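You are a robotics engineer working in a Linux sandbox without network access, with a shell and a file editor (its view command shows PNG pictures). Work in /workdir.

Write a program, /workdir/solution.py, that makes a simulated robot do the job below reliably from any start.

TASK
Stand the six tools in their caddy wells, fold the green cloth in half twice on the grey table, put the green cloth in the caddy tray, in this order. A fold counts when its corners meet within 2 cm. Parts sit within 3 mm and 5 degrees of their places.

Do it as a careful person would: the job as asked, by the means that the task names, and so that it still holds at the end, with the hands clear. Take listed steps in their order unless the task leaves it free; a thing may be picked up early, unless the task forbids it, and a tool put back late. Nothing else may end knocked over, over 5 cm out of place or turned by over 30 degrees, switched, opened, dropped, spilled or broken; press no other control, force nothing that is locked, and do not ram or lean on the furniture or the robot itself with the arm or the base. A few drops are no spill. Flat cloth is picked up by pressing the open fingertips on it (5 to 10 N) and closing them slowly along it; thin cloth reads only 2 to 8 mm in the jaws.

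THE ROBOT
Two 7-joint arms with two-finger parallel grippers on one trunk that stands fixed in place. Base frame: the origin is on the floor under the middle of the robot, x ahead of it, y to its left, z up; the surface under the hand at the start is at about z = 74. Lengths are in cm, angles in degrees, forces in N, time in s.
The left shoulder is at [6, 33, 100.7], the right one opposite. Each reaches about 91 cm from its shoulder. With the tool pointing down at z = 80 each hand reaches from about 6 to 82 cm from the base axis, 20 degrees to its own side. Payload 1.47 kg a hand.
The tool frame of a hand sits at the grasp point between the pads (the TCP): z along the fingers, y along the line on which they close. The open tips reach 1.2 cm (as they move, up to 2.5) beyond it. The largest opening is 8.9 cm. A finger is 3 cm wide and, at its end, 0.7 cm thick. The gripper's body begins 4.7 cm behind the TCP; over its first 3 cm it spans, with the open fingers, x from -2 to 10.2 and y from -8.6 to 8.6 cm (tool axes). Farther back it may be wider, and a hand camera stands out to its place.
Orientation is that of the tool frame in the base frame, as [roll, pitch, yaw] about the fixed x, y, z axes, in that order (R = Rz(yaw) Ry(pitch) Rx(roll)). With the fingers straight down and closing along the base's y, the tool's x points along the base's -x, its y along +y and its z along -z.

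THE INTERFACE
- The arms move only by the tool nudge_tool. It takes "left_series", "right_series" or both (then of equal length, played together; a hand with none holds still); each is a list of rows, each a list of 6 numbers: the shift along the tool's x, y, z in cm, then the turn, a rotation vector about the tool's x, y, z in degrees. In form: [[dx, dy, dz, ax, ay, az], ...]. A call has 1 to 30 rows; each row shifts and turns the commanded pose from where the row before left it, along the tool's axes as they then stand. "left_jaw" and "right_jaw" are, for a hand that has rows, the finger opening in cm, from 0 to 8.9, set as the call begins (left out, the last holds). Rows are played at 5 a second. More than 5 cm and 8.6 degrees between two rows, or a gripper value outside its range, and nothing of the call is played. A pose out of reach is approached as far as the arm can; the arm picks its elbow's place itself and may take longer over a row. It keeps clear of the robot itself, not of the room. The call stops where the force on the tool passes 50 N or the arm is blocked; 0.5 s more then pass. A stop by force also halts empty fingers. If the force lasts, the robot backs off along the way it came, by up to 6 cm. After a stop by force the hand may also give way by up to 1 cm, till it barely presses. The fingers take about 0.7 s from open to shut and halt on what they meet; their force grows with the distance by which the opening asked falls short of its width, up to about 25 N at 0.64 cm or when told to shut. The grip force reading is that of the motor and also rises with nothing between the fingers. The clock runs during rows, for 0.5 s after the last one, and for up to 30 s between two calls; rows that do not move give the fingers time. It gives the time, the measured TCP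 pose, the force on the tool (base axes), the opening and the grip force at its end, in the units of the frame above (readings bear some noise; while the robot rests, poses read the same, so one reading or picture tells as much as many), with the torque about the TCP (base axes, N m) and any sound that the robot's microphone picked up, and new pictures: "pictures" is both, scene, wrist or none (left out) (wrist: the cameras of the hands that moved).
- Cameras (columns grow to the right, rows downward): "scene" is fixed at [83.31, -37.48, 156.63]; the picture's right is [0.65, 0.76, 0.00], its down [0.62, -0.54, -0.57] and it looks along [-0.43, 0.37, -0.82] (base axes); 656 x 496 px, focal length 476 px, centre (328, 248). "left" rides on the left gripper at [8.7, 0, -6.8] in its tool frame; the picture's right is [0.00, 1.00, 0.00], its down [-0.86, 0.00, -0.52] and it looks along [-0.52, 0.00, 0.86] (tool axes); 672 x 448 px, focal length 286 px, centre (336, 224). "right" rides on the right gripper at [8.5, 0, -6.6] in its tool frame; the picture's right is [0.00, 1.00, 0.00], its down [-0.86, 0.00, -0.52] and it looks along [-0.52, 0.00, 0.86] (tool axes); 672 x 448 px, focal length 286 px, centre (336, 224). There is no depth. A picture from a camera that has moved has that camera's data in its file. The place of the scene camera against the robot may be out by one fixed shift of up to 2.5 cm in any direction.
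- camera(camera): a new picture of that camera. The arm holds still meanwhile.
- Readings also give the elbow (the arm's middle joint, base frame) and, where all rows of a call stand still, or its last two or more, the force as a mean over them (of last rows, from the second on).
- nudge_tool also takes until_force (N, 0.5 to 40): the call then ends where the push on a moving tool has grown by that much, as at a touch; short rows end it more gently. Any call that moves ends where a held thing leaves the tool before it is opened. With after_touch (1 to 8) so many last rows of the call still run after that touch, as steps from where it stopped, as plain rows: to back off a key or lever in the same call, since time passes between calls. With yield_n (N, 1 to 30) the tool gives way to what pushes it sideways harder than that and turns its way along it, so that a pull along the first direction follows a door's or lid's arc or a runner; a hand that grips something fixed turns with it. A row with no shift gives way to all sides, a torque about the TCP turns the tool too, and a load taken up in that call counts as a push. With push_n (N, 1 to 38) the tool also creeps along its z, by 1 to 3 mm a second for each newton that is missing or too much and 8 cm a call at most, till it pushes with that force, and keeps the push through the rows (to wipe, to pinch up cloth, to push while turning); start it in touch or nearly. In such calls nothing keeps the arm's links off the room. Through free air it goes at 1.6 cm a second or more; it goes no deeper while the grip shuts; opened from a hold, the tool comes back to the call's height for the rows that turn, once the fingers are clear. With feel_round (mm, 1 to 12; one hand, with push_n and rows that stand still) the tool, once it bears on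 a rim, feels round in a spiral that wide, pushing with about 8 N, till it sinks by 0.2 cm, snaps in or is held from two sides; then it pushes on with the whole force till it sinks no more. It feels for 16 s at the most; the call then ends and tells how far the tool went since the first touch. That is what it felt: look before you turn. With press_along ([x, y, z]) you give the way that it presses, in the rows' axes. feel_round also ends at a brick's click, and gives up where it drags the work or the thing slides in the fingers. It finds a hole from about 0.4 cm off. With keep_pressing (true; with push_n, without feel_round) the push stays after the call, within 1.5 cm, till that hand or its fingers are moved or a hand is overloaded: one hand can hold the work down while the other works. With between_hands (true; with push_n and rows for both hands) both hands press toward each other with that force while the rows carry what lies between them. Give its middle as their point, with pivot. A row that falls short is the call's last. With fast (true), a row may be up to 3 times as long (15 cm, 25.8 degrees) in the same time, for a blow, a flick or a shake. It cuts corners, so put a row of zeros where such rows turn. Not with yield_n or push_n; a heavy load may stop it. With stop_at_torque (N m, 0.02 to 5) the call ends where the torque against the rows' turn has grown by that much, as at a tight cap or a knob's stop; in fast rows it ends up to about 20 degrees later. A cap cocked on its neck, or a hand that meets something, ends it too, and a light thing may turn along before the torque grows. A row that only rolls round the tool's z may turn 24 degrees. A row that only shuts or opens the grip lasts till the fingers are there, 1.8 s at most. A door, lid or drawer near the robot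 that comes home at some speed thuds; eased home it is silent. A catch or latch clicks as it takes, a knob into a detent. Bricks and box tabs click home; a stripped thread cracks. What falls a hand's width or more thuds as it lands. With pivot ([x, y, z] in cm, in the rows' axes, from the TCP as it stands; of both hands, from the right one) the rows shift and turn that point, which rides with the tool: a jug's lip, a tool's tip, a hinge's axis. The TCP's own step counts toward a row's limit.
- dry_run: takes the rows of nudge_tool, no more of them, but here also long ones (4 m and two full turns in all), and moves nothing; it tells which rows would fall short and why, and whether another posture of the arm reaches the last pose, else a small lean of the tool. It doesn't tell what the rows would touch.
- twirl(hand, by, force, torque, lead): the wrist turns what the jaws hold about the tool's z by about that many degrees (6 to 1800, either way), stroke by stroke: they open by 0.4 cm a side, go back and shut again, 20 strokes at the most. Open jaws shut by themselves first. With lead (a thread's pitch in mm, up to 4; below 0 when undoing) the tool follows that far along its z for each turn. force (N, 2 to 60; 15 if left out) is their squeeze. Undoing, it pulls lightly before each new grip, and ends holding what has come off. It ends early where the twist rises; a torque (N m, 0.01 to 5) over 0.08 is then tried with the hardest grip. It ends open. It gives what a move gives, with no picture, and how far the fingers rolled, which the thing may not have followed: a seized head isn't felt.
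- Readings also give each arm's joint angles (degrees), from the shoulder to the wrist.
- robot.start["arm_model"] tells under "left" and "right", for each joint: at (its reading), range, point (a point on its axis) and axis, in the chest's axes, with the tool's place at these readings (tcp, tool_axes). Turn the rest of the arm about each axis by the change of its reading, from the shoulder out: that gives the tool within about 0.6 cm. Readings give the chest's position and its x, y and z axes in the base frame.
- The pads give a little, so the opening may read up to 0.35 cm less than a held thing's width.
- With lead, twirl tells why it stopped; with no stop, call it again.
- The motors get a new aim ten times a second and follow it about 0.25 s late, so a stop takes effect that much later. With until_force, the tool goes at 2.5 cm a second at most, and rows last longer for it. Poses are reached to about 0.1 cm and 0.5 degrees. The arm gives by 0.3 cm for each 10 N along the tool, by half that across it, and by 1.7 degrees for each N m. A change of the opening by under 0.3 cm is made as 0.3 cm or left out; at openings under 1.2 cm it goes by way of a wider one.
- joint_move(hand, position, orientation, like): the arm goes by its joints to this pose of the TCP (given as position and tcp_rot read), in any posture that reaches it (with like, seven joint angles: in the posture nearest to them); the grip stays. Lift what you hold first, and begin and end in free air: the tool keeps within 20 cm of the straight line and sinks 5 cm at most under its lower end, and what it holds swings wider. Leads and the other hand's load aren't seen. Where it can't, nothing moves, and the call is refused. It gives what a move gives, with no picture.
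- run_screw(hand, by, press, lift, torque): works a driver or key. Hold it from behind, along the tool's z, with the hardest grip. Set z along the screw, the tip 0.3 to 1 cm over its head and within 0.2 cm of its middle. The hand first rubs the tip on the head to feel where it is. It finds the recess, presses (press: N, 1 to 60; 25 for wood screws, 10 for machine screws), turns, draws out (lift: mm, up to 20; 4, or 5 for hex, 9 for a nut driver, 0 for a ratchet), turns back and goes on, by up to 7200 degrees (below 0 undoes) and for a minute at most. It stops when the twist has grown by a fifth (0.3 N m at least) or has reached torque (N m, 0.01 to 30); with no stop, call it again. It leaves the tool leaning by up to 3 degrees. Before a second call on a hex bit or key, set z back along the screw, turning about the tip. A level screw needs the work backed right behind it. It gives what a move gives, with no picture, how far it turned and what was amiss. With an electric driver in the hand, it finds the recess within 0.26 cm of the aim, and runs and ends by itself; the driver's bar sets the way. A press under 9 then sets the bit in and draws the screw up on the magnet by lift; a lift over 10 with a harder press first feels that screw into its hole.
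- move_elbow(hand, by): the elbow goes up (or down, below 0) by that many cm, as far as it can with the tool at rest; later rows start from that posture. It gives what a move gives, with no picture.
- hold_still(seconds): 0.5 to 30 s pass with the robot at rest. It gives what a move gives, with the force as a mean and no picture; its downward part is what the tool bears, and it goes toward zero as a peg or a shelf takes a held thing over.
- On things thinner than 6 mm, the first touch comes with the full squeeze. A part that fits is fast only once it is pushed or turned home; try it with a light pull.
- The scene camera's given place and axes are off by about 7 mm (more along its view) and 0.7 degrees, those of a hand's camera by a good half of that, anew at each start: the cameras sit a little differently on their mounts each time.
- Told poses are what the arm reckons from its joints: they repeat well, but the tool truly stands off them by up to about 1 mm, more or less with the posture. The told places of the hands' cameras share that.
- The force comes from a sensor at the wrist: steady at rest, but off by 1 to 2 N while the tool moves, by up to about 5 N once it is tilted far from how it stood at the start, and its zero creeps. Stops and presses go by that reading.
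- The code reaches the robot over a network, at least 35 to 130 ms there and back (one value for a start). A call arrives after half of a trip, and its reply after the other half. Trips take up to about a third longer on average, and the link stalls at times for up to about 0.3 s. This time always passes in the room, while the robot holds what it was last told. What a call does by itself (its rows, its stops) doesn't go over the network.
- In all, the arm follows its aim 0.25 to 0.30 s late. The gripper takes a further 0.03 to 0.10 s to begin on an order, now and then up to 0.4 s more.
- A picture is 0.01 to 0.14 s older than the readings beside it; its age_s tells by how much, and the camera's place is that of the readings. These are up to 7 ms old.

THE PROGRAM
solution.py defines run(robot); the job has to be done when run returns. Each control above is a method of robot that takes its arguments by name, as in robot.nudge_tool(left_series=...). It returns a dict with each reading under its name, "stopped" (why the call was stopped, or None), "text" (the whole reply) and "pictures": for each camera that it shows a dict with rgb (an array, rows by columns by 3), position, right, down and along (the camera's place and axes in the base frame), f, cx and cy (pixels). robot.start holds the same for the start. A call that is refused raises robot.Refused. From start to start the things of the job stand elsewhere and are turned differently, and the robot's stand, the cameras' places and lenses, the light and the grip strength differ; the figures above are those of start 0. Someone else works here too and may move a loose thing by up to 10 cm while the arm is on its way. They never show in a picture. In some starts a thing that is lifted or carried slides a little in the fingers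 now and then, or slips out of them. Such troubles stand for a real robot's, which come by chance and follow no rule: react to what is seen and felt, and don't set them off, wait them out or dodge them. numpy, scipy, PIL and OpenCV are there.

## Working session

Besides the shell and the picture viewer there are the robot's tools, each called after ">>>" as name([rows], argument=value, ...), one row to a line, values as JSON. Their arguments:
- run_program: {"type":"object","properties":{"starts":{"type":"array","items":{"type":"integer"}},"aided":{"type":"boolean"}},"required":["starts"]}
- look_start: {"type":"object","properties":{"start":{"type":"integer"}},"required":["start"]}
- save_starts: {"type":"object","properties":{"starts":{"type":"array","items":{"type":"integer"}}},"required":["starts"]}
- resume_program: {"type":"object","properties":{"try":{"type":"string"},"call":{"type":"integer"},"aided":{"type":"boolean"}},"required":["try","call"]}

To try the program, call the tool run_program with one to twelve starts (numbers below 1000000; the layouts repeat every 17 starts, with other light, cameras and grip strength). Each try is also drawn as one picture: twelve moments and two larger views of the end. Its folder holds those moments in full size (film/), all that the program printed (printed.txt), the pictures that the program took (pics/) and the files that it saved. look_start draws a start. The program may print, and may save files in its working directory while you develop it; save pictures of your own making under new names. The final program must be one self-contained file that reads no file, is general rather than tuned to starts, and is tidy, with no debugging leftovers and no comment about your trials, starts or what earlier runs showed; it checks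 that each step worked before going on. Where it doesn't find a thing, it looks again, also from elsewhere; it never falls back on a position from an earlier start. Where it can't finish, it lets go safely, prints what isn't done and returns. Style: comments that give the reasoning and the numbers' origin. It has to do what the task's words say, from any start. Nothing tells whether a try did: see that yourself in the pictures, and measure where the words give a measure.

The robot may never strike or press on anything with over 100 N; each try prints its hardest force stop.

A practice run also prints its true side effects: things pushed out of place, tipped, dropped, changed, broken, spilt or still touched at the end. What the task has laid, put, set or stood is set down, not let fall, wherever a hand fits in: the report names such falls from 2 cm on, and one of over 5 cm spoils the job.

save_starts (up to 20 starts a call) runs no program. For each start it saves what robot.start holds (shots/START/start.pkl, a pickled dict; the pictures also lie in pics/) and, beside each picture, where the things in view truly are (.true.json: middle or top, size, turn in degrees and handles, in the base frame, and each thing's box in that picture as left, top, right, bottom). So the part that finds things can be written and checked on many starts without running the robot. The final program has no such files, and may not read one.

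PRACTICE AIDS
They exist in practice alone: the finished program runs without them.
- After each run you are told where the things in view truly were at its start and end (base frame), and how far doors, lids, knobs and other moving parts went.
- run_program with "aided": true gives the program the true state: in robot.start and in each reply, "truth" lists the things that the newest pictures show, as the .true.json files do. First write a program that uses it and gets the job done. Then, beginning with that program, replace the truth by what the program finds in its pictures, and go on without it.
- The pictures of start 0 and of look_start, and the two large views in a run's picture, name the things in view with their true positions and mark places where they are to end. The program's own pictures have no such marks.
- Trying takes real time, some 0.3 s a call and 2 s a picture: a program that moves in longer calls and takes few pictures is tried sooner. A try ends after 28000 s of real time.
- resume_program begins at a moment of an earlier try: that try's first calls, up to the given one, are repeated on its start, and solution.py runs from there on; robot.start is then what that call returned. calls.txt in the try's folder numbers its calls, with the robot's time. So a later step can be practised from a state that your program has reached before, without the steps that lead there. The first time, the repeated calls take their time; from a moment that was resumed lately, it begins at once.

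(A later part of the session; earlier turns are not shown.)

```bash
cd /workdir && cat src/cloth_do.py | sed -n 420,800p
```

```text
class Spreading:
    def __init__(self, hands):
        self.hands, self.arms = hands, hands.arms
        self.chance = np.random.default_rng(0)
        self.widest, self.luck, self.drags = 0.0, 0.0, 0
        self.allowed = 1.15  # by how much ripples may shorten a side of the open cloth
        self.stroked = []    # how blunt the dog-ear was before each stroke since the last lay
        self.ridged = False  # whether it was pinched since the last lay; the ridge would spoil another pinch

    def lies_open(self, outline, box, lenient):
        if outline.area < 0.92 * CLOTH ** 2 or np.abs(box.size - CLOTH).max() > 1.5 or box.misfit > 2.5:
            return False
        _, blunt, sides = box.corners()
        log('   flaw', sides, blunt, self.allowed)  # DEV
        return lenient or not self.ridged and blunt.max() < DOG_EAR and CLOTH - sides.min() < self.allowed

    def dog_ear(self, outline, box):
        """The bluntest of the corners that trailed, if it's turned in: how blunt, where, and the way into the cloth."""
        if outline.area > 0.85 * CLOTH ** 2 and np.abs(box.size - CLOTH).max() < 4:
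            corners, blunt, _ = box.corners()
            for k in np.argsort(-blunt):
                if DOG_EAR <= blunt[k] < 3 and not self.hands.was_held(box.to_base(corners[k])):
                    return blunt[k], box.to_base(corners[k]), -unit(np.sign(corners[k]) @ box.axes)
        return None

    def step(self, outline, box):
        """Lay the cloth out once more, or first turn out a dog-ear, or bring the cloth to where both hands can."""
        hidden = None
        if ear := self.dog_ear(outline, box):
            blunt, corner, inward = ear
            log('  EAR', blunt, corner, self.stroked)  # DEV
            # One that a stroke leaves as it was lies underneath, kept by its crease. Then the cloth is turned over.
            if self.stroked and abs(blunt - self.stroked[-1]) < 0.3:
                hidden = corner
            elif len(self.stroked) < 3:
                self.stroked.append(blunt)
                self.hands.stroke_out(outline, corner, inward)
                return
        # Lays that open it no further may keep the same fold in it, so then the choice is varied.
        self.luck = 0.0 if outline.area > self.widest + 30 else min(self.luck + 0.25, 1.5)
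        self.widest = max(self.widest, outline.area)
        hold, poses, shift = self.choose(outline, hidden)
        self.drags = self.drags + 1 if shift is not None else 0
        if shift is not None and self.hands.drag(outline, shift):
            return
        # Each lay of a cloth that is open already may turn a corner in, so less is asked each time.
        self.allowed = min(self.allowed + 0.15 * (outline.area > 0.92 * CLOTH ** 2), 1.6)
        self.stroked, self.ridged = [], False
        if shift is not None or hold is None:
            self.fetch(outline)
        else:
            self.lay_out(outline, hold, poses, turn_over=hidden is not None)

    def choose(self, outline, trailing):
        """The hold that promises most, its poses, and the shift that the cloth needs first, if any.

        The point `trailing`, if one is given, should end on the side that trails.
        """
        hands, options = self.hands, []
        on_caddy = hands.place.caddy.outside(outline.points).min() < -3
        for a, b in itertools.permutations([] if on_caddy else outline.corners, 2):
            if dist(a.point, b.point) > 19 and abs(wrap(heading(b.point - a.point) + 100)) < 100:
                hold = Hold(hands, outline, a, b)
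                worth = hold.worth + self.luck * self.chance.normal()
                if trailing is not None and hold.by_side and (trailing - a.point) @ hold.inward > CLOTH / 2:
                    worth += 10
                least, ease, poses = hold.plan()
                if least > -4:
                    options.append((worth + ease, hold, poses, None))
                if ease < -2 and self.drags < 2:
                    shift = hands.shift_into_reach(outline, poses["left"][:2])
                    least, ease, poses = hold.plan(shift)
                    if least > -4 and np.linalg.norm(shift) > 2:
                        options.append((worth + ease - 1.5 - 0.05 * np.linalg.norm(shift), hold, poses, shift))
        for o in sorted(options, key=lambda o: -o[0])[:3]: log('  hold', '%.1f' % o[0], o[1].tips['left'].point, o[1].tips['right'].point, o[1].by_side, '%.1f' % o[1].worth, o[3])  # DEV
        return max(options, key=lambda option: option[0], default=(0, None, None, None))[1:]

    def lay_out(self, outline, hold, poses, turn_over):
        """Hang the cloth taut between the hands and lay it away from the robot or toward it."""
        hands, arms = self.hands, self.arms
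        if hold.by_side:
            # The inner fingers would pull the edge taut between them and slip, so it's given slack.
            slack = {hand: 1.2 * SIDE[hand] * hold.along for hand in HANDS}
            hands.pinch(poses, outline, ((3.2, 6), (4.2, 8)), slack)
        else:
            hands.pinch(poses, outline, ON_A_HEAP)
        overhang = 5.2 if hold.by_side else 3.0
        # Held by a side it's laid the same way up as a rule, else that side stays turned in.
        way = -1 if hold.by_side and (hold.inward @ across(hold.along) > 0) != turn_over else 1
        y = hands.line - overhang
        yaws = hands.lift_side_by_side(hands.start + (4 if way > 0 else 22), y, TABLE + 35, 0.5 if hold.by_side else 2)
        wide = arms.pose("right")
        wide[1] = y - 44
        arms.move(right=wide, step=0.35, until_force=1.5)
        hands.check_grip()
        apart = dist(arms.pose("left")[:3], arms.pose("right")[:3]) - 0.6
        # Held along a side it hangs 30 cm deep, held across (38 cm apart) 22 cm. Then it
        # will lie as a triangle, and the left hand has to get at its corner again.
        hang = np.interp(apart, (31, 38), (29.5, 23))
        way = -1 if apart > 28.5 else way
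        log('STRETCH', apart, arms.gap('left'), arms.gap('right'), way, 'side' if hold.by_side else 'tips', 'FLIP' * turn_over)  # DEV
        x = hands.start + (hang + 4) * (way > 0)
        path = [(-hang - 4, hang + 2), (-hang - 1, hang - 1), (-hang / 2, hang / 2 - 0.5), (0, 3.3)]
        ends = {"left": np.array([x, y]), "right": np.array([x, y - apart])}
        hands.lay(ends, yaws, way * AHEAD, [(on, TABLE + z, 0) for on, z in path], step=2.5)
        # Each corner sticks down out of its pinch. Set down with a move toward the other hand, it's laid outward.
        landing = ((2, {"left": 0.8, "right": 3.3}), (0, {"left": 0.6, "right": 0.6}))
        hands.carry(**{hand: [in_reach(hand, pose(ends[hand] + sway * RIGHT, TABLE + z[hand], yaws[hand]))
                              for sway, z in landing] for hand in HANDS}, step=1)
        hands.press_open(3, {hand: 1.5 * way * AHEAD - SIDE[hand] * (overhang - 2.7) * RIGHT for hand in HANDS})
        hands.where, hands.laid_at = np.array([x - way * hang / 2, y - apart / 2]), x

    def fetch(self, outline):
        """With the right hand alone, lift the cloth by a tip and draw it out toward the left hand."""
        hands, caddy, options = self.hands, self.hands.place.caddy, []
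        spots = [(tip.point + 3 * tip.inward, tip.inward, min(tip.doubt, 3)) for tip in outline.corners]
        spots += [(edge + 3 * unit(outline.centre - edge), outline.centre - edge, 6) for edge in outline.points[::20]]
        for point, inward, doubt in spots:
            level, ring = caddy.level(point), point + 3 * towards(np.arange(0, 360, 45)).T
            if outline.covers(point) and all(caddy.level(spot) == level for spot in ring):
                for turn in (90, 50, 130):
                    merit, p = hands.pinch_pose("right", point, heading(inward) + turn, 4.2, level=level)
                    if merit > -4:
                        options.append((merit - doubt + 0.5 * self.chance.normal(), p))
        if not options:
            raise GiveUp("I can't get at the cloth")
        p = max(options, key=lambda option: option[0])[1]
        log('  FETCH')  # DEV
        hands.place.park("left")
        hands.pinch({"right": p}, outline, ON_A_HEAP)
        # By a corner it hangs 42 cm deep.
        hands.carry(right=in_reach("right", at_height(p, TABLE + 45)), step=3)
        end = np.array([hands.start + 7, hands.line - 4])
        path = [(on, TABLE + z, 0) for on, z in ((-40, 45), (-40, 39), (-20, 17), (-2, 2), (0, 1))]
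        hands.lay({"right": end}, {"right": np.clip(p[3], -300, -240)}, -RIGHT, path, step=3)
        hands.press_open(3)
        hands.where, hands.laid_at, self.widest = end + 18 * RIGHT, None, 0.0


# ---------------------------------------------------------------------------
# Folding the cloth and putting it in the tray
#
# Lifted by its middle line, the cloth's halves hang together; laid down with a
# drag, their corners trail together.
# ---------------------------------------------------------------------------

# The opening and the push for the first fold, taken in turn when a pinch fails.
FOLD_PINCHES = ((3.8, 9), (3.6, 10), (4.5, 8))
# Two layers read up to this. A thicker pinch has gathered more on one side than on the other and shifts the crease.
TWO_LAYERS = 0.4
LAST_REDO = 1650  # s on the robot's clock, after which a rough fold is no longer undone
TIME_UP = 2200    # s, after which nothing more is tried
DIAGONAL = 21.8   # of the twice folded cloth, whose bends take up 0.3 cm of each side
EDGE_Y = -55.5    # where the right hand gets under the table's edge: the robot's platform ends at y = -48
FAR_PARKED = pose((22, 62), 104, 150)


class ClothWork:
    def __init__(self, place):
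        self.place, self.arms = place, place.arms
        self.hands = ClothHands(place)
        self.spreading = Spreading(self.hands)
        self.folds, self.fold_way = 0, RIGHT  # the folds made so far, and the way that the last one faces
        self.rough = False                    # whether a fold was kept although it didn't look true
        self.patted = False                   # whether the four corners have been pressed down
        self.fold_pinches = itertools.cycle(FOLD_PINCHES)

    def middle_line(self, box):
        """The middles of the open cloth's left and right sides."""
        log('  square', np.array([heading(box.way), box.length, box.width, box.misfit]), *DEV_square(self, box.middle, box.way))  # DEV
        corners = box.corners()[0]
        ends = []
        for side, (near, far) in ((-1, corners[:2, 1]), (1, corners[:1:-1, 1])):
            # Ripples lie where it was held, so the middle is reckoned from the end that trailed.
            held = sum(end * self.hands.was_held(box.to_base((0, end * box.width / 2))) for end in (-1, 1))
            along = (near + far) / 2 + 0.15 + 0.45 * held * max(CLOTH - (far - near), 0)
            ends.append(box.to_base((box.edge(0, side, along, 2.5), along)))
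        DEV_aim(self, ends)  # DEV
        return ends

    def lay_fold(self, ends, yaws, way):
        """Lay the hanging halves along `way`, so that the hands end at `ends`, and let go.

        They hang 14 cm. An 8 cm drag on their edges turns both backward, and the lean tips the fold over forward.
        """
        path = ((-26, 17.5, 0), (-25, 14.2, 0), (-17, 12.3, 0), (-13.5, 11, 0), (-2, 1.8, 20), (0, 0.8, 20))
        self.hands.lay(ends, yaws, way, [(on, TABLE + z, lean) for on, z, lean in path], step=2)
        self.hands.release(2.5 * way, opening=1.5)
        self.hands.where, self.hands.laid_at = np.mean(list(ends.values()), axis=0) - 7 * way, None
        self.folds, self.fold_way = self.folds + 1, way

    def fold_once(self, outline, box, lenient):
        """Both hands lift the middle line by its ends."""
        hands, ends = self.hands, self.middle_line(box)
        line = unit(ends[1] - ends[0])
        opening, push = next(self.fold_pinches)
        merits, poses = zip(*(hands.pinch_pose(hand, end + 1.3 * SIDE[hand] * line, heading(line) + 90, opening, other)
                              for hand, end, other in zip(HANDS, ends, ends[::-1])))
        log('  fold merits', merits)  # DEV
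        if min(merits) < -2.5:
            shift = hands.shift_into_reach(outline, ends[0])
            if np.linalg.norm(shift) < 1 or not hands.drag(outline, shift):
                self.spreading.step(outline, box)
            return
        self.spreading.ridged = True
        thickest = OPEN if lenient else TWO_LAYERS
        hands.pinch(dict(zip(HANDS, poses)), outline, [(opening, push)], slowly=True, thickest=thickest)
        apart = dist(self.arms.pose("left")[:2], self.arms.pose("right")[:2]) - 0.2
        x, y = max(hands.start + 6, 39 + 0.4 * (hands.line + 11)), hands.line - 3
        yaws = hands.lift_side_by_side(x + 26, y, TABLE + 17.5, spare=0.2)
        self.lay_fold({"left": np.array([x, y]), "right": np.array([x, y - apart])}, yaws, -AHEAD)
        hands.laid_at = x

    def at_edge(self, end, inward, overhang):
        """Where to grip, if the cloth's `end` hangs about that far over the table's edge, at the right place."""
        if self.hands.edge is None:
            self.hands.feel_edge()
        over = self.hands.edge - end[0]
        point = end + inward * (over - 0.2) / max(inward[0], 0.1)
        log('  at edge', over, heading(inward), point)  # DEV
        if abs(over - overhang) < 0.4 and abs(heading(inward)) < 12 and abs(point[1] - EDGE_Y) < 2.5:
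            return point
        return None

    def fold_again(self, outline, box):
        """Take one short side by its faces and carry it over onto the other."""
        hands, way = self.hands, -across(box.way)
        line = 5.5 - box.length / 2  # held farther from them, the open corners tuck under
        far = box.to_base((line, box.edge(1, -1, line, 4)))
        end = far - (CLOTH - 0.2) * way  # reckoned from the other end, since an overhang droops
        point = self.at_edge(end, way, 1.75)
        if point is None:
            middle = (far + end) / 2 - line * box.way
            goal = np.array([hands.edge - 1.65 + (CLOTH - 0.2) / 2, EDGE_Y - line])
            hands.tow(outline, way, 8.5, [middle, goal], [0, -wrap(heading(way))])
            self.fold_way = -RIGHT
            return
        yaw = hands.take_overhang(outline, point, way, layers=2)
        # The fingertips go round the middle line: how far on and how high (in radii), how far aside, and the
        # lean. The creased side droops beside them; they come down from that side, so that it's laid out flat.
        middle = (far + end) / 2
        radius = dist(middle, point)
        arc = ((-0.9, 0.35, 0, 45), (-0.55, 0.75, 0.25, 15), (0, 0.97, 1.25, -20), (0.5, 0.82, 2.5, -40),
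               (0.79, 0.54, 2.5, -40), (0.92, 0.3, 0.25, -40), (0.99, 0.14, 0, -40))
        hands.carry(right=[pose(middle + on * radius * way + aside * box.way, TABLE + z * radius, yaw, lean * way)
                           for on, z, aside, lean in arc], step=2, rest=1)
        hands.release(4 * way, opening=2)
        hands.where, self.folds, self.fold_way, self.patted = middle + CLOTH / 4 * way, 2, -way, False

    def tray_plan(self, hang):
        """The best way to lay the cloth, which hangs so deep by its four corners, along a diagonal of the tray.

        Its lower tip is drawn in over the rim, which turns that tip backward, and the hand ends by the wells.
        Layers that bend at the fingers slide on each other. So the cloth is laid the same way up as it was
        gripped, and the hand leans toward it as far as there's room.
        """
        hands, caddy, options = self.hands, self.place.caddy, []
        tray = caddy.to_base(TRAY_MIDDLE)
        for side, lean, low in itertools.product((45, 135), (40, 30, 20, 10, 0), (1.6, 2.1, 2.6)):
            way = towards(caddy.yaw + side)
            tip, yaw = tray - DIAGONAL / 2 * way, free_yaw("right", tray, heading(way) - 90)[0]
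            # From where the tip is to lie: the distance, the height over the tray's floor and the share of the lean.
            path = ((-7, hang + 3.5, 0), (-6.5, hang + 0.6, 0), (-2, hang + 0.3, 0), (2, hang - 0.8, 0.3),
                    (7, hang - 5, 0.7), (hang - 4.8, 6.3, 1), (hang - 0.7 * low, low, 1), (hang + 1, low + 2, 1))
            poses = [in_reach("right", pose(tip + on * way, FLOOR + z, yaw, -share * lean * way), 1.5)
                     for on, z, share in path]
            clearance = min(hand_clearance(p, 1.8, hands.balls) for p in poses[-3:])
            room = min(yaw_room("right", wrist(p), yaw) for p in poses)
            merit = 8 * min(clearance, 0.6) + 0.15 * min(room, 30) - 0.3 * low
            merit -= 0.04 * (poses[-1][4:] @ way) + 0.1 * abs(poses[-1][4:] @ across(way))
            merit -= 0.03 * np.linalg.norm(poses[0][4:]) + sum(max(1 - reach_left_over("right", p), 0) for p in poses)
            options.append((merit, poses, way))
        return max(options, key=lambda option: option[0])[1:]

    def put_in_tray(self, outline, box):
        """Grip the four corners by their faces, so that they stay together, and lay the cloth in the tray."""
        place, hands = self.place, self.hands
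        way = unit(box.way - across(box.way))  # from the corners to the cloth's former middle
        end = box.to_base(box.corner(1, -1)[0]) - DIAGONAL * way
        if not self.patted:
            # A corner that was once creased curls up, by up to 2 cm.
            self.patted = True
            hands.pat(outline, end, way)
            return
        point = self.at_edge(end, way, 2.8)
        if point is None:
            # While it turns, its corners keep off the shirts that lie on the right.
            turn, goal = -wrap(heading(way)), np.array([hands.edge - 2.6 + 9.5, EDGE_Y])
            start = end + 9.5 * way
            via = (start + goal) / 2 - abs(turn) / 30 * RIGHT
            hands.tow(outline, way, 6, [start, via, goal], [0, 0.45 * turn, turn])
            self.fold_way = towards(45)
            return
        place.check_caddy()
        hands.measure_room()
        hang = DIAGONAL - dist(point, end)
        poses, drawn = self.tray_plan(hang)
        place.go(left=place.way_to("left", FAR_PARKED))
        yaw = hands.take_overhang(outline, point, way, layers=4)
        high = CLEAR + hang
        lift = ((1.5, 4, 50), (5, 11, 25), (9, 18, 5), (12, 23, 0), (14, high - TABLE, 0))
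        hands.carry(right=[pose(point + on * way, TABLE + z, yaw, lean * way) for on, z, lean in lift], step=2)
        # With the elbow out, as it is from the grip, the arm wouldn't get across to the tray.
        place.raise_elbow("right")
        via = pose((46, -22), high, np.clip(poses[0][3], -270, -150))
        over = in_reach("right", pose(poses[0], high, poses[0][3]), 1.5)
        hands.carry(right=[via, over, poses[0]], step=2.5, turn=6, rest=4)
        hands.carry(right=poses[1:-1], step=1.5, rest=1)
        DEV_shot(self, 'laid')  # DEV
        self.arms.stay(["right"], jaw=1.8)
        hands.held = {}
        place.go(right=[poses[-1], at_height(poses[-1], CLEAR)], step=1.5)
        hands.where, self.fold_way = place.caddy.to_base(TRAY_MIDDLE), towards(heading(drawn) + 225)

    def looks_true(self, outline, box):
        """Whether the folded cloth's outline is that of layers whose corners lie together.

        A layer that ends 1.2 cm short leaves the other 0.6 cm longer than the 15.9 cm of
        a true half. One that lies askew widens the open side and notches its corner.
        """
        _, blunt, sides = box.corners()
        log('** sides', self.folds, sides, blunt, DEV_layers(self, box))  # DEV
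        if outline.points[:, 0].min() < self.place.table.near + 0.5:
            return True  # it droops over the table's edge, and was measured before it was slid there
        if self.folds == 1:
            return (np.abs(sides[1::2] - 15.9).max() < 0.6 and sides[0] < 32.8 and blunt[:2].max() < 0.85
                    and outline.area < 517)
        return np.abs(sides - 16.1).max() < 1.05

    def keeps_folds(self, outline, box, lenient):
        """Whether to go on with the cloth as it lies folded."""
        if np.abs(box.size - (CLOTH / 2, CLOTH / self.folds)).max() > 2.5 or box.misfit > 3.2:
            return False
        local = self.place.caddy.to_own(outline.points) - TRAY_MIDDLE
        if self.in_caddy(box) and np.abs(local).max() > TRAY_HALF + 1.5:
            return False  # it hangs over the tray's rim
        true = self.looks_true(outline, box)
        self.rough |= not true
        return true or lenient

    def in_caddy(self, box):
        return self.place.caddy.outside(box.middle) < 0

    def step(self, setbacks):
        """Look at the cloth and do what it needs next; returns whether it lies folded in the tray."""
        outline = self.hands.look(self.folds)
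        box = outline.box(self.fold_way)
        lenient = self.arms.time() > LAST_REDO
        DEV_state(self, outline, box)  # DEV
        # After three setbacks running, the cloth is laid out anew.
        if self.folds and (setbacks >= 3 or not self.keeps_folds(outline, box, lenient)):
            self.folds, self.fold_way, self.rough, box = 0, RIGHT, False, outline.box(RIGHT)
        if self.folds == 2 and self.in_caddy(box):
            return True
        if self.folds == 2:
            self.put_in_tray(outline, box)
        elif self.folds == 1:
            self.fold_again(outline, box)
        elif setbacks < 3 and self.spreading.lies_open(outline, box, lenient):
            self.fold_once(outline, box, lenient)
        else:
            self.spreading.step(outline, box)
        return False

    def run(self):
        setbacks = 0
        while self.arms.time() < TIME_UP and setbacks < 12:
            try:
                for hand in HANDS if setbacks > 1 else ():
                    self.place.straighten(hand, anyway=True)
                if self.step(setbacks):
                    return
                setbacks = 0
            except Setback as setback:
                log('SETBACK', setback)  # DEV
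                setbacks += 1
                self.hands.put_down()
        raise GiveUp("the cloth won't lie as it should")
```

```bash
cd /workdir && cat src/motion.py src/main.py src/work.py
```

```text
"""Stand six tools in their caddy wells, fold the green cloth twice and lay it in the caddy's tray.

All is found with the hand cameras, which are first calibrated on the caddy. Both parts of the
job are loops that look at the work, do what it needs next and look again, so that a slip or a
thing that was moved is put right by the next round. Lengths are in cm, angles in degrees.
"""
import contextlib
import itertools

import cv2
import numpy as np
from scipy import ndimage
from scipy.optimize import least_squares, minimize
from scipy.spatial.transform import Rotation

# ---------------------------------------------------------------------------
# Moving the hands
#
# A pose is [x, y, z, yaw, lean_x, lean_y]: the place of the shut fingertips,
# the hand's turn about the vertical (0: camera toward the robot, fingers
# closing along y) and the degrees by which the fingers point toward +x and +y.
# ---------------------------------------------------------------------------

HANDS = ("left", "right")
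SHOULDER = {"left": np.array([6.0, 33.0, 100.7]), "right": np.array([6.0, -33.0, 100.7])}
SIDE = {"left": 1, "right": -1}
OTHER = {"left": "right", "right": "left"}
TIP = 2.5    # the shut fingertips lie this far beyond the TCP
OPEN = 8.9   # the largest opening


class Setback(Exception):
    """An attempt failed; it's worth a new look and another one."""


class GiveUp(Exception):
    """A step can't be finished; the text says why."""


def unit(v):
    v = np.asarray(v, float)
    return v / (np.linalg.norm(v) + 1e-12)


def heading(v):
    return np.degrees(np.arctan2(v[1], v[0]))


def towards(degrees):
    return np.array([np.cos(np.radians(degrees)), np.sin(np.radians(degrees))])


def across(v):
    """v turned a quarter to the left."""
    return np.array([-v[1], v[0]])


def wrap(degrees, period=360.0):
    return (degrees + period / 2) % period - period / 2


def dist(a, b):
    return float(np.linalg.norm(np.asarray(a) - np.asarray(b)))


def pose(xy, z, yaw, lean=(0.0, 0.0)):
    return np.array([xy[0], xy[1], z, yaw, lean[0], lean[1]], float)


def at_height(p, z):
    return pose(p, z, p[3], p[4:])


def axes(p):
    """The tool's axes (columns) at a pose."""
    lean = Rotation.from_rotvec([p[5], -p[4], 0.0], degrees=True)
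    return (lean * Rotation.from_euler("z", p[3], degrees=True)).as_matrix() @ np.diag([-1.0, 1.0, -1.0])


def backed_off(p, by):
    """The pose, drawn back along the fingers."""
    return p - np.r_[by * axes(p)[:, 2], 0, 0, 0]


def wrist(p):
    """From the arm model: the wrist lies 24.7 cm behind the TCP."""
    return p[:3] - (TIP + 24.7) * axes(p)[:, 2]


def reach_left_over(hand, p):
    """How much farther (cm) the arm could stretch at this pose.

    The wrist's joint stands 7.6 cm off the tool's axis and comes at most 64.9 cm from the shoulder.
    """
    z = axes(p)[:, 2]
    to_shoulder = SHOULDER[hand] - wrist(p)
    along = to_shoulder @ z
    return 64.9 - np.hypot(along, np.linalg.norm(to_shoulder - along * z) - 7.6)


def middle_yaw(hand, xy):
    """The yaw at which the last joint is in the middle of its range: the camera points away along the arm."""
    return heading(np.asarray(xy[:2]) - SHOULDER[hand][:2]) + SIDE[hand] * 180


def yaw_room(hand, xy, yaw):
    """How many degrees the last joint is from its nearer stop."""
    return 180 - abs(yaw - middle_yaw(hand, xy))


def free_yaw(hand, xy, yaw):
    """The yaw, give or take full turns, as the last joint can do it, and its room."""
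    yaw = middle_yaw(hand, xy) + wrap(yaw - middle_yaw(hand, xy))
    return yaw, yaw_room(hand, xy, yaw)


def in_reach(hand, p, spare=2.5):
    """The pose, leant no more than the arm needs to get there.

    Nearer than 24 cm to the shoulder the wrist would straighten out and might flip over.
    """
    outward = unit(p[:2] - SHOULDER[hand][:2]) * (1 if reach_left_over(hand, p) < spare else -1)
    for lean in range(0, 42, 2):
        q = pose(p, p[2], p[3], p[4:] + lean * outward)
        if reach_left_over(hand, q) >= spare and dist(wrist(q), SHOULDER[hand]) >= 24:
            break
    return q


def finger_tips(opening):
    """How far the fingertips lie beyond the TCP: the fingers swing back as they open."""
    return np.interp(opening, (2, 4, 6, OPEN), (TIP, 2.4, 2.1, 1.2))


def hand_boxes(opening):
    """Boxes round one half of the hand, in tool axes from the shut fingertips: (least, most).

    Finger, its root, its knuckle, the body with the camera, and the wrist.
    """
    half, tip = opening / 2, finger_tips(opening) - TIP
    return np.array([[(-1.5, half, -7), (1.5, half + 1.3, tip)],
                     [(-1.7, half, -7), (1.7, half + 2.5, tip - 3.6)],
                     [(-2.0, half, -7), (2.0, half + 4.1, tip - 5.2)],
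                     [(-2.0, 0, -30), (10.2, 5.0, -7)],
                     [(-5.0, 0, -30), (5.0, 5.0, -10)]])


def hand_clearance(p, opening, balls):
    """The least distance from the hand to the balls (x, y, z, radius)."""
    local = (balls[:, :3] - p[:3]) @ axes(p)
    local[:, 1] = np.abs(local[:, 1])
    boxes = hand_boxes(opening)[:, :, None]
    outside = np.maximum(np.maximum(boxes[:, 0] - local, local - boxes[:, 1]), 0)
    return np.min(np.linalg.norm(outside, axis=2) - balls[:, 3], initial=9.0)


def aimed(target, z, yaw, tilt=0.0, off=14.0):
    """The pose, with the fingertips at z, whose camera sees the target `off` degrees from the tool's axis."""
    p = pose((0, 0), z, yaw, -tilt * towards(yaw))
    camera = axes(p) @ (8.6, 0, -6.7 - TIP)
    ray = axes(p) @ (-np.sin(np.radians(off)), 0, np.cos(np.radians(off)))
    p[:2] = np.asarray(target[:2]) - camera[:2] - ray[:2] * (target[2] - z - camera[2]) / ray[2]
    return p


class Arms:
    """Both arms, moved by poses in the base frame."""

    def __init__(self, robot):
        self.robot = robot
        self.reading = robot.start

    def call(self, control, **arguments):
        try:
            self.reading = getattr(self.robot, control)(**arguments)
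        except self.robot.Refused as refusal:
            raise Setback(str(refusal)) from refusal
        return self.reading

    def time(self):
        return self.reading["time_s"]

    def tool_axes(self, hand):
        return Rotation.from_euler("xyz", self.reading[hand + "_tcp_rot"], degrees=True).as_matrix()

    def tcp(self, hand):
        return np.array(self.reading[hand + "_position"], float)

    def gap(self, hand):
        return self.reading[hand + "_finger_gap"]

    def force(self, hand):
        return np.array(self.reading[hand + "_force"], float)

    def pose(self, hand):
        R = self.tool_axes(hand)
        lean = unit(R[:2, 2]) * np.degrees(np.arccos(np.clip(-R[2, 2], -1, 1)))
        upright = Rotation.from_rotvec([-lean[1], lean[0], 0.0], degrees=True).as_matrix() @ R
        # The last joint reads 180 less than the hand's turn against the arm, which tells the full turns.
        tip = self.tcp(hand) + TIP * R[:, 2]
        arm = heading(tip[:2] - SHOULDER[hand][:2])
        rough = arm + SIDE[hand] * (self.reading[hand + "_joint angles"][6] + 180)
        return pose(tip, tip[2], rough + wrap(heading(-upright[:2, 0]) - rough), lean)

    def move(self, step=4.0, turn=8.0, jaw=None, rest=0, look=False, **options):
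        """Take the hands (left=, right=: a pose or a list of poses) along their ways together.

        A row is at most `step` cm and `turn` degrees long; `rest` rows stand
        still at the end. Returns whether the move ran to its end.
        """
        ways = {h: np.vstack([self.pose(h), options.pop(h)]) for h in HANDS if h in options}
        legs = np.max([self._leg_rows(way, step, turn) for way in ways.values()], axis=0)
        marks = np.r_[0.0, np.cumsum(np.maximum(legs, 1e-3))]
        count = int(np.ceil(marks[-1]))
        times = np.linspace(0, marks[-1], count + 1)
        if step > 1.5 and "until_force" not in options:
            # A short first and last row keep held things from swinging and the arm from lagging.
            count += 1
            times = np.r_[0.0, (np.arange(1, count) - 0.5) / (count - 1), 1.0] * marks[-1]
        rows = {}
        for hand, way in ways.items():
            poses = np.column_stack([np.interp(times, marks, column) for column in way.T])
            rows[hand] = [self._row(a, b) for a, b in zip(poses, poses[1:])] + [[0.0] * 6] * rest
        for first in range(0, count + rest, 30):
            arguments = dict(options)
            for hand in rows:
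                arguments[hand + "_series"] = rows[hand][first:first + 30]
                opening = jaw.get(hand) if isinstance(jaw, dict) else jaw
                if opening is not None and first == 0:
                    arguments[hand + "_jaw"] = float(opening)
            if look and first + 30 >= count + rest:
                arguments["pictures"] = "wrist"
            if self.call("nudge_tool", **arguments)["stopped"]:
                return False
        return True

    def stay(self, hands, rows=1, jaw=None, **options):
        """Rows that stand still: for the fingers, for pressing or for a mean of the force."""
        for hand in hands:
            options[hand + "_series"] = [[0.0] * 6] * rows
            if jaw is not None:
                options[hand + "_jaw"] = float(jaw)
        return not self.call("nudge_tool", **options)["stopped"]

    @staticmethod
    def _leg_rows(way, step, turn):
        change = np.diff(way, axis=0)
        angle = np.abs(change[:, 3]) + np.linalg.norm(change[:, 4:], axis=1)
        return np.maximum(np.linalg.norm(change[:, :3], axis=1) / step, angle / turn)

    @staticmethod
    def _row(a, b):
        Ra, Rb = axes(a), axes(b)
        shift = Ra.T @ ((b[:3] - TIP * Rb[:, 2]) - (a[:3] - TIP * Ra[:, 2]))
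        return [float(v) for v in np.r_[shift, Rotation.from_matrix(Ra.T @ Rb).as_rotvec(degrees=True)]]


# ---------------------------------------------------------------------------
# The job
# ---------------------------------------------------------------------------

JOB = ("stand the tools in their wells", "fold the cloth twice", "put the cloth in the tray")


def run(robot):
    robot = Logged(robot)  # DEV
    place, cloth = Workplace(robot), None
    try:
        place.get_ready()
        ToolWork(place).run()
        log('TOOLS DONE', place.arms.time())  # DEV
        cloth = ClothWork(place)
        cloth.run()
        log('DONE', place.arms.time(), 'ROUGH' * cloth.rough)  # DEV
        print("The folds don't look true: the corners may lie over 2 cm apart." if cloth.rough else "Done.")
    except (GiveUp, Setback) as trouble:
        log('END', trouble)  # DEV
        done = 0 if cloth is None else 1 + (cloth.folds == 2)
        print(f"Not done: {'; '.join(JOB[done:])} ({trouble}).")
    for hand in HANDS:
        with contextlib.suppress(Setback):
            place.park(hand)


# ---------------------------------------------------------------------------
# The workplace: what is known of the things, and how to look at them
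# ---------------------------------------------------------------------------

CLEAR = 88.0  # fingertips at this height pass over the tallest tool (85.2) and any heap of cloth
PARKED = {"left": pose((30, 45), 104, 120), "right": pose((33, -47), 104, -150)}


class Workplace:
    def __init__(self, robot):
        self.arms = Arms(robot)
        self.mount = {hand: np.zeros(6) for hand in HANDS}
        self.table = Table()
        self.caddy = None
        self.tools = the_tools()

    def go(self, **move):
        """A move that is meant to touch nothing."""
        if not self.arms.move(**move):
            raise Setback(self.arms.reading["stopped"])
        for hand in HANDS:
            if hand in move and dist(self.arms.pose(hand)[:3], np.atleast_2d(move[hand])[-1, :3]) > 2.5:
                raise Setback(f"the {hand} arm doesn't get there")

    def way_to(self, hand, p):
        """The way to a pose: up, over and down."""
        here = self.arms.pose(hand)
        if dist(here[:2], p[:2]) < 1.5 and abs(here[3] - p[3]) < 10:
            return [p]
        up = at_height(here, max(here[2], CLEAR))
        if SIDE[hand] * here[1] < -15:
            up[0] = max(up[0], 33)  # straight up it would meet the other arm's shoulder
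        return [in_reach(hand, up, 1), in_reach(hand, at_height(p, max(p[2], CLEAR)), 1), p]

    def park(self, hand):
        if dist(self.arms.pose(hand)[:3], PARKED[hand][:3]) > 3:
            self.go(**{hand: self.way_to(hand, PARKED[hand])})

    def by_joints(self, hand, p):
        """Go to a pose in free air by the joints, so as to end with the elbow up and every joint far from its stops."""
        R = axes(p)
        like = [heading(p[:2] - SHOULDER[hand][:2]), 0, 0, 110, 0, 75, SIDE[hand] * (p[3] - middle_yaw(hand, p))]
        try:
            self.arms.call("joint_move", hand=hand, position=(p[:3] - TIP * R[:, 2]).tolist(),
                           orientation=Rotation.from_matrix(R).as_euler("xyz", degrees=True).tolist(),
                           like=[float(angle) for angle in like])
        except Setback:
            self.go(**{hand: p}, step=3)

    def raise_elbow(self, hand):
        """Bring the elbow up while the hand stays where it is."""
        self.arms.call("move_elbow", hand=hand, by=40)
        if abs(self.arms.reading[hand + "_joint angles"][2]) > 50:
            self.by_joints(hand, self.arms.pose(hand))

    def straighten(self, hand, anyway=False):
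        """Free an arm that is stretched out, or cramped because its upper arm or wrist has rolled over."""
        joints, p = self.arms.reading[hand + "_joint angles"], self.arms.pose(hand)
        if anyway or abs(joints[2]) > 95 or joints[3] < 5 or joints[5] < -20:
            away = p[:2] - SHOULDER[hand][:2]
            out = SHOULDER[hand][:2] + np.clip(np.linalg.norm(away), 36, 62) * unit(away)
            self.arms.move(**{hand: [pose(out, max(p[2], CLEAR), p[3]), pose(out, CLEAR + 12, p[3])]}, step=3)
            if self.arms.pose(hand)[2] > CLEAR + 6:
                self.by_joints(hand, pose((42, 36 * SIDE[hand]), 104, 180 * SIDE[hand]))

    def view(self, hand):
        """The picture that the hand's camera took at the end of the last move."""
        view = View(self.arms.reading["pictures"][hand], self.mount[hand])
        view.hide_fingers(self.arms.pose(hand)[:3], self.arms.tool_axes(hand), self.arms.gap(hand))
        return view

    def look(self, hand, p, jaw=OPEN):
        self.go(**{hand: self.way_to(hand, in_reach(hand, p))}, jaw=jaw, rest=1, look=True)
        return self.view(hand)

    def get_ready(self):
        """Find the caddy and calibrate both hand cameras on it."""
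        for _ in range(4):
            try:
                self.find_caddy()
                self.calibrate("right")
                self.calibrate("left")
                return
            except Setback:
                for hand in HANDS:
                    self.straighten(hand, anyway=True)
        raise GiveUp("the hands don't get to where they can see the caddy")

    def set_caddy(self, caddy):
        """Note the caddy's new place; the tools in it have gone along."""
        for tool in self.tools:
            if tool.foot is not None and self.caddy.outside(tool.foot[:2]) < 0:
                tool.foot = on_level(caddy.to_base(self.caddy.to_own(tool.foot[:2])), tool.foot[2])
        self.caddy = caddy

    def check_caddy(self):
        """Look with the left hand whether the caddy has been moved."""
        view = self.look("left", aimed(on_level(self.caddy.middle, RIM), 102, self.arms.pose("left")[3], tilt=10))
        caddy = self.follow_caddy("left", [view])
        if caddy is None:
            self.find_caddy()
            raise Setback("the caddy isn't where it was")
        self.set_caddy(caddy)

    def find_caddy(self):
        """Look for the caddy, first where the left hand works best, then round that."""
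        self.park("right")
        for target in ((46, 7), (46, -12), (46, 26), (62, 7), (34, 7), (46, 7)):
            view = self.look("left", aimed((*target, RIM), 109, 180, tilt=14))
            score, caddy = spot_caddy(view)
            log('spot', score, caddy and caddy.place)  # DEV
            if score > 0.42:
                self.set_caddy(caddy)
                self.table.add(view, caddy)
                return
        raise GiveUp("I can't find the caddy")

    def calibrate(self, hand):
        """Find how the camera sits on the hand, from the caddy's edges as seen from all round.

        Its told place is off by more than the 1 mm of play that a tool has in its well.
        """
        for _ in range(4):
            self.park(OTHER[hand])
            wells = on_level(self.caddy.to_base((0, 7)), RIM)
            arm = heading(wells[:2] - SHOULDER[hand][:2])
            views, edges, caddies = [], [], []
            for turn, z, tilt, aside in ((70, 92, 0, 0), (180, 101, 20, 7), (180, 92, 0, -7), (290, 92, 0, 0)):
                yaw = arm + SIDE[hand] * turn
                view = self.look(hand, aimed(wells + on_level(aside * towards(yaw + 90), 0), z, yaw, tilt))
                score, caddy = spot_caddy(view, self.caddy)
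                if score < 0.3:
                    break
                self.table.add(view, caddy)
                caddy, found, _ = trace_caddy(view, caddy, np.zeros(6), 2.0)
                views.append(view), edges.append(found), caddies.append(caddy)
            else:
                caddy, mount, share = fit_caddy(views, edges, caddies[-1], np.zeros(6), 2.0)
                log('calibrated', hand, caddy.place, mount, share, self.table.near, self.table.left)  # DEV
                # Under half of the edges fit if the caddy was moved between the views.
                if share > 0.45:
                    self.caddy, self.mount[hand] = caddy, mount
                    return
            self.find_caddy()
        raise GiveUp("I can't see the caddy's edges well enough")

    def follow_caddy(self, hand, views):
        """Where the views show the caddy, if it's still near its known place."""
        mount, caddy = self.mount[hand], self.caddy
        for _ in range(2):
            traced = [trace_caddy(view, caddy, mount, 0.01) for view in views]
            caddy, _, share = fit_caddy(views, [edges for _, edges, _ in traced], traced[0][0], mount, 0.01)
            score = np.mean([edge_score(view, caddy) for view in views])
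            log('follow', caddy.place, share, score)  # DEV
            if share > 0.4 and score > 0.35:
                return caddy
            caddy = spot_caddy(views[0])[1] or self.caddy
        return None
```

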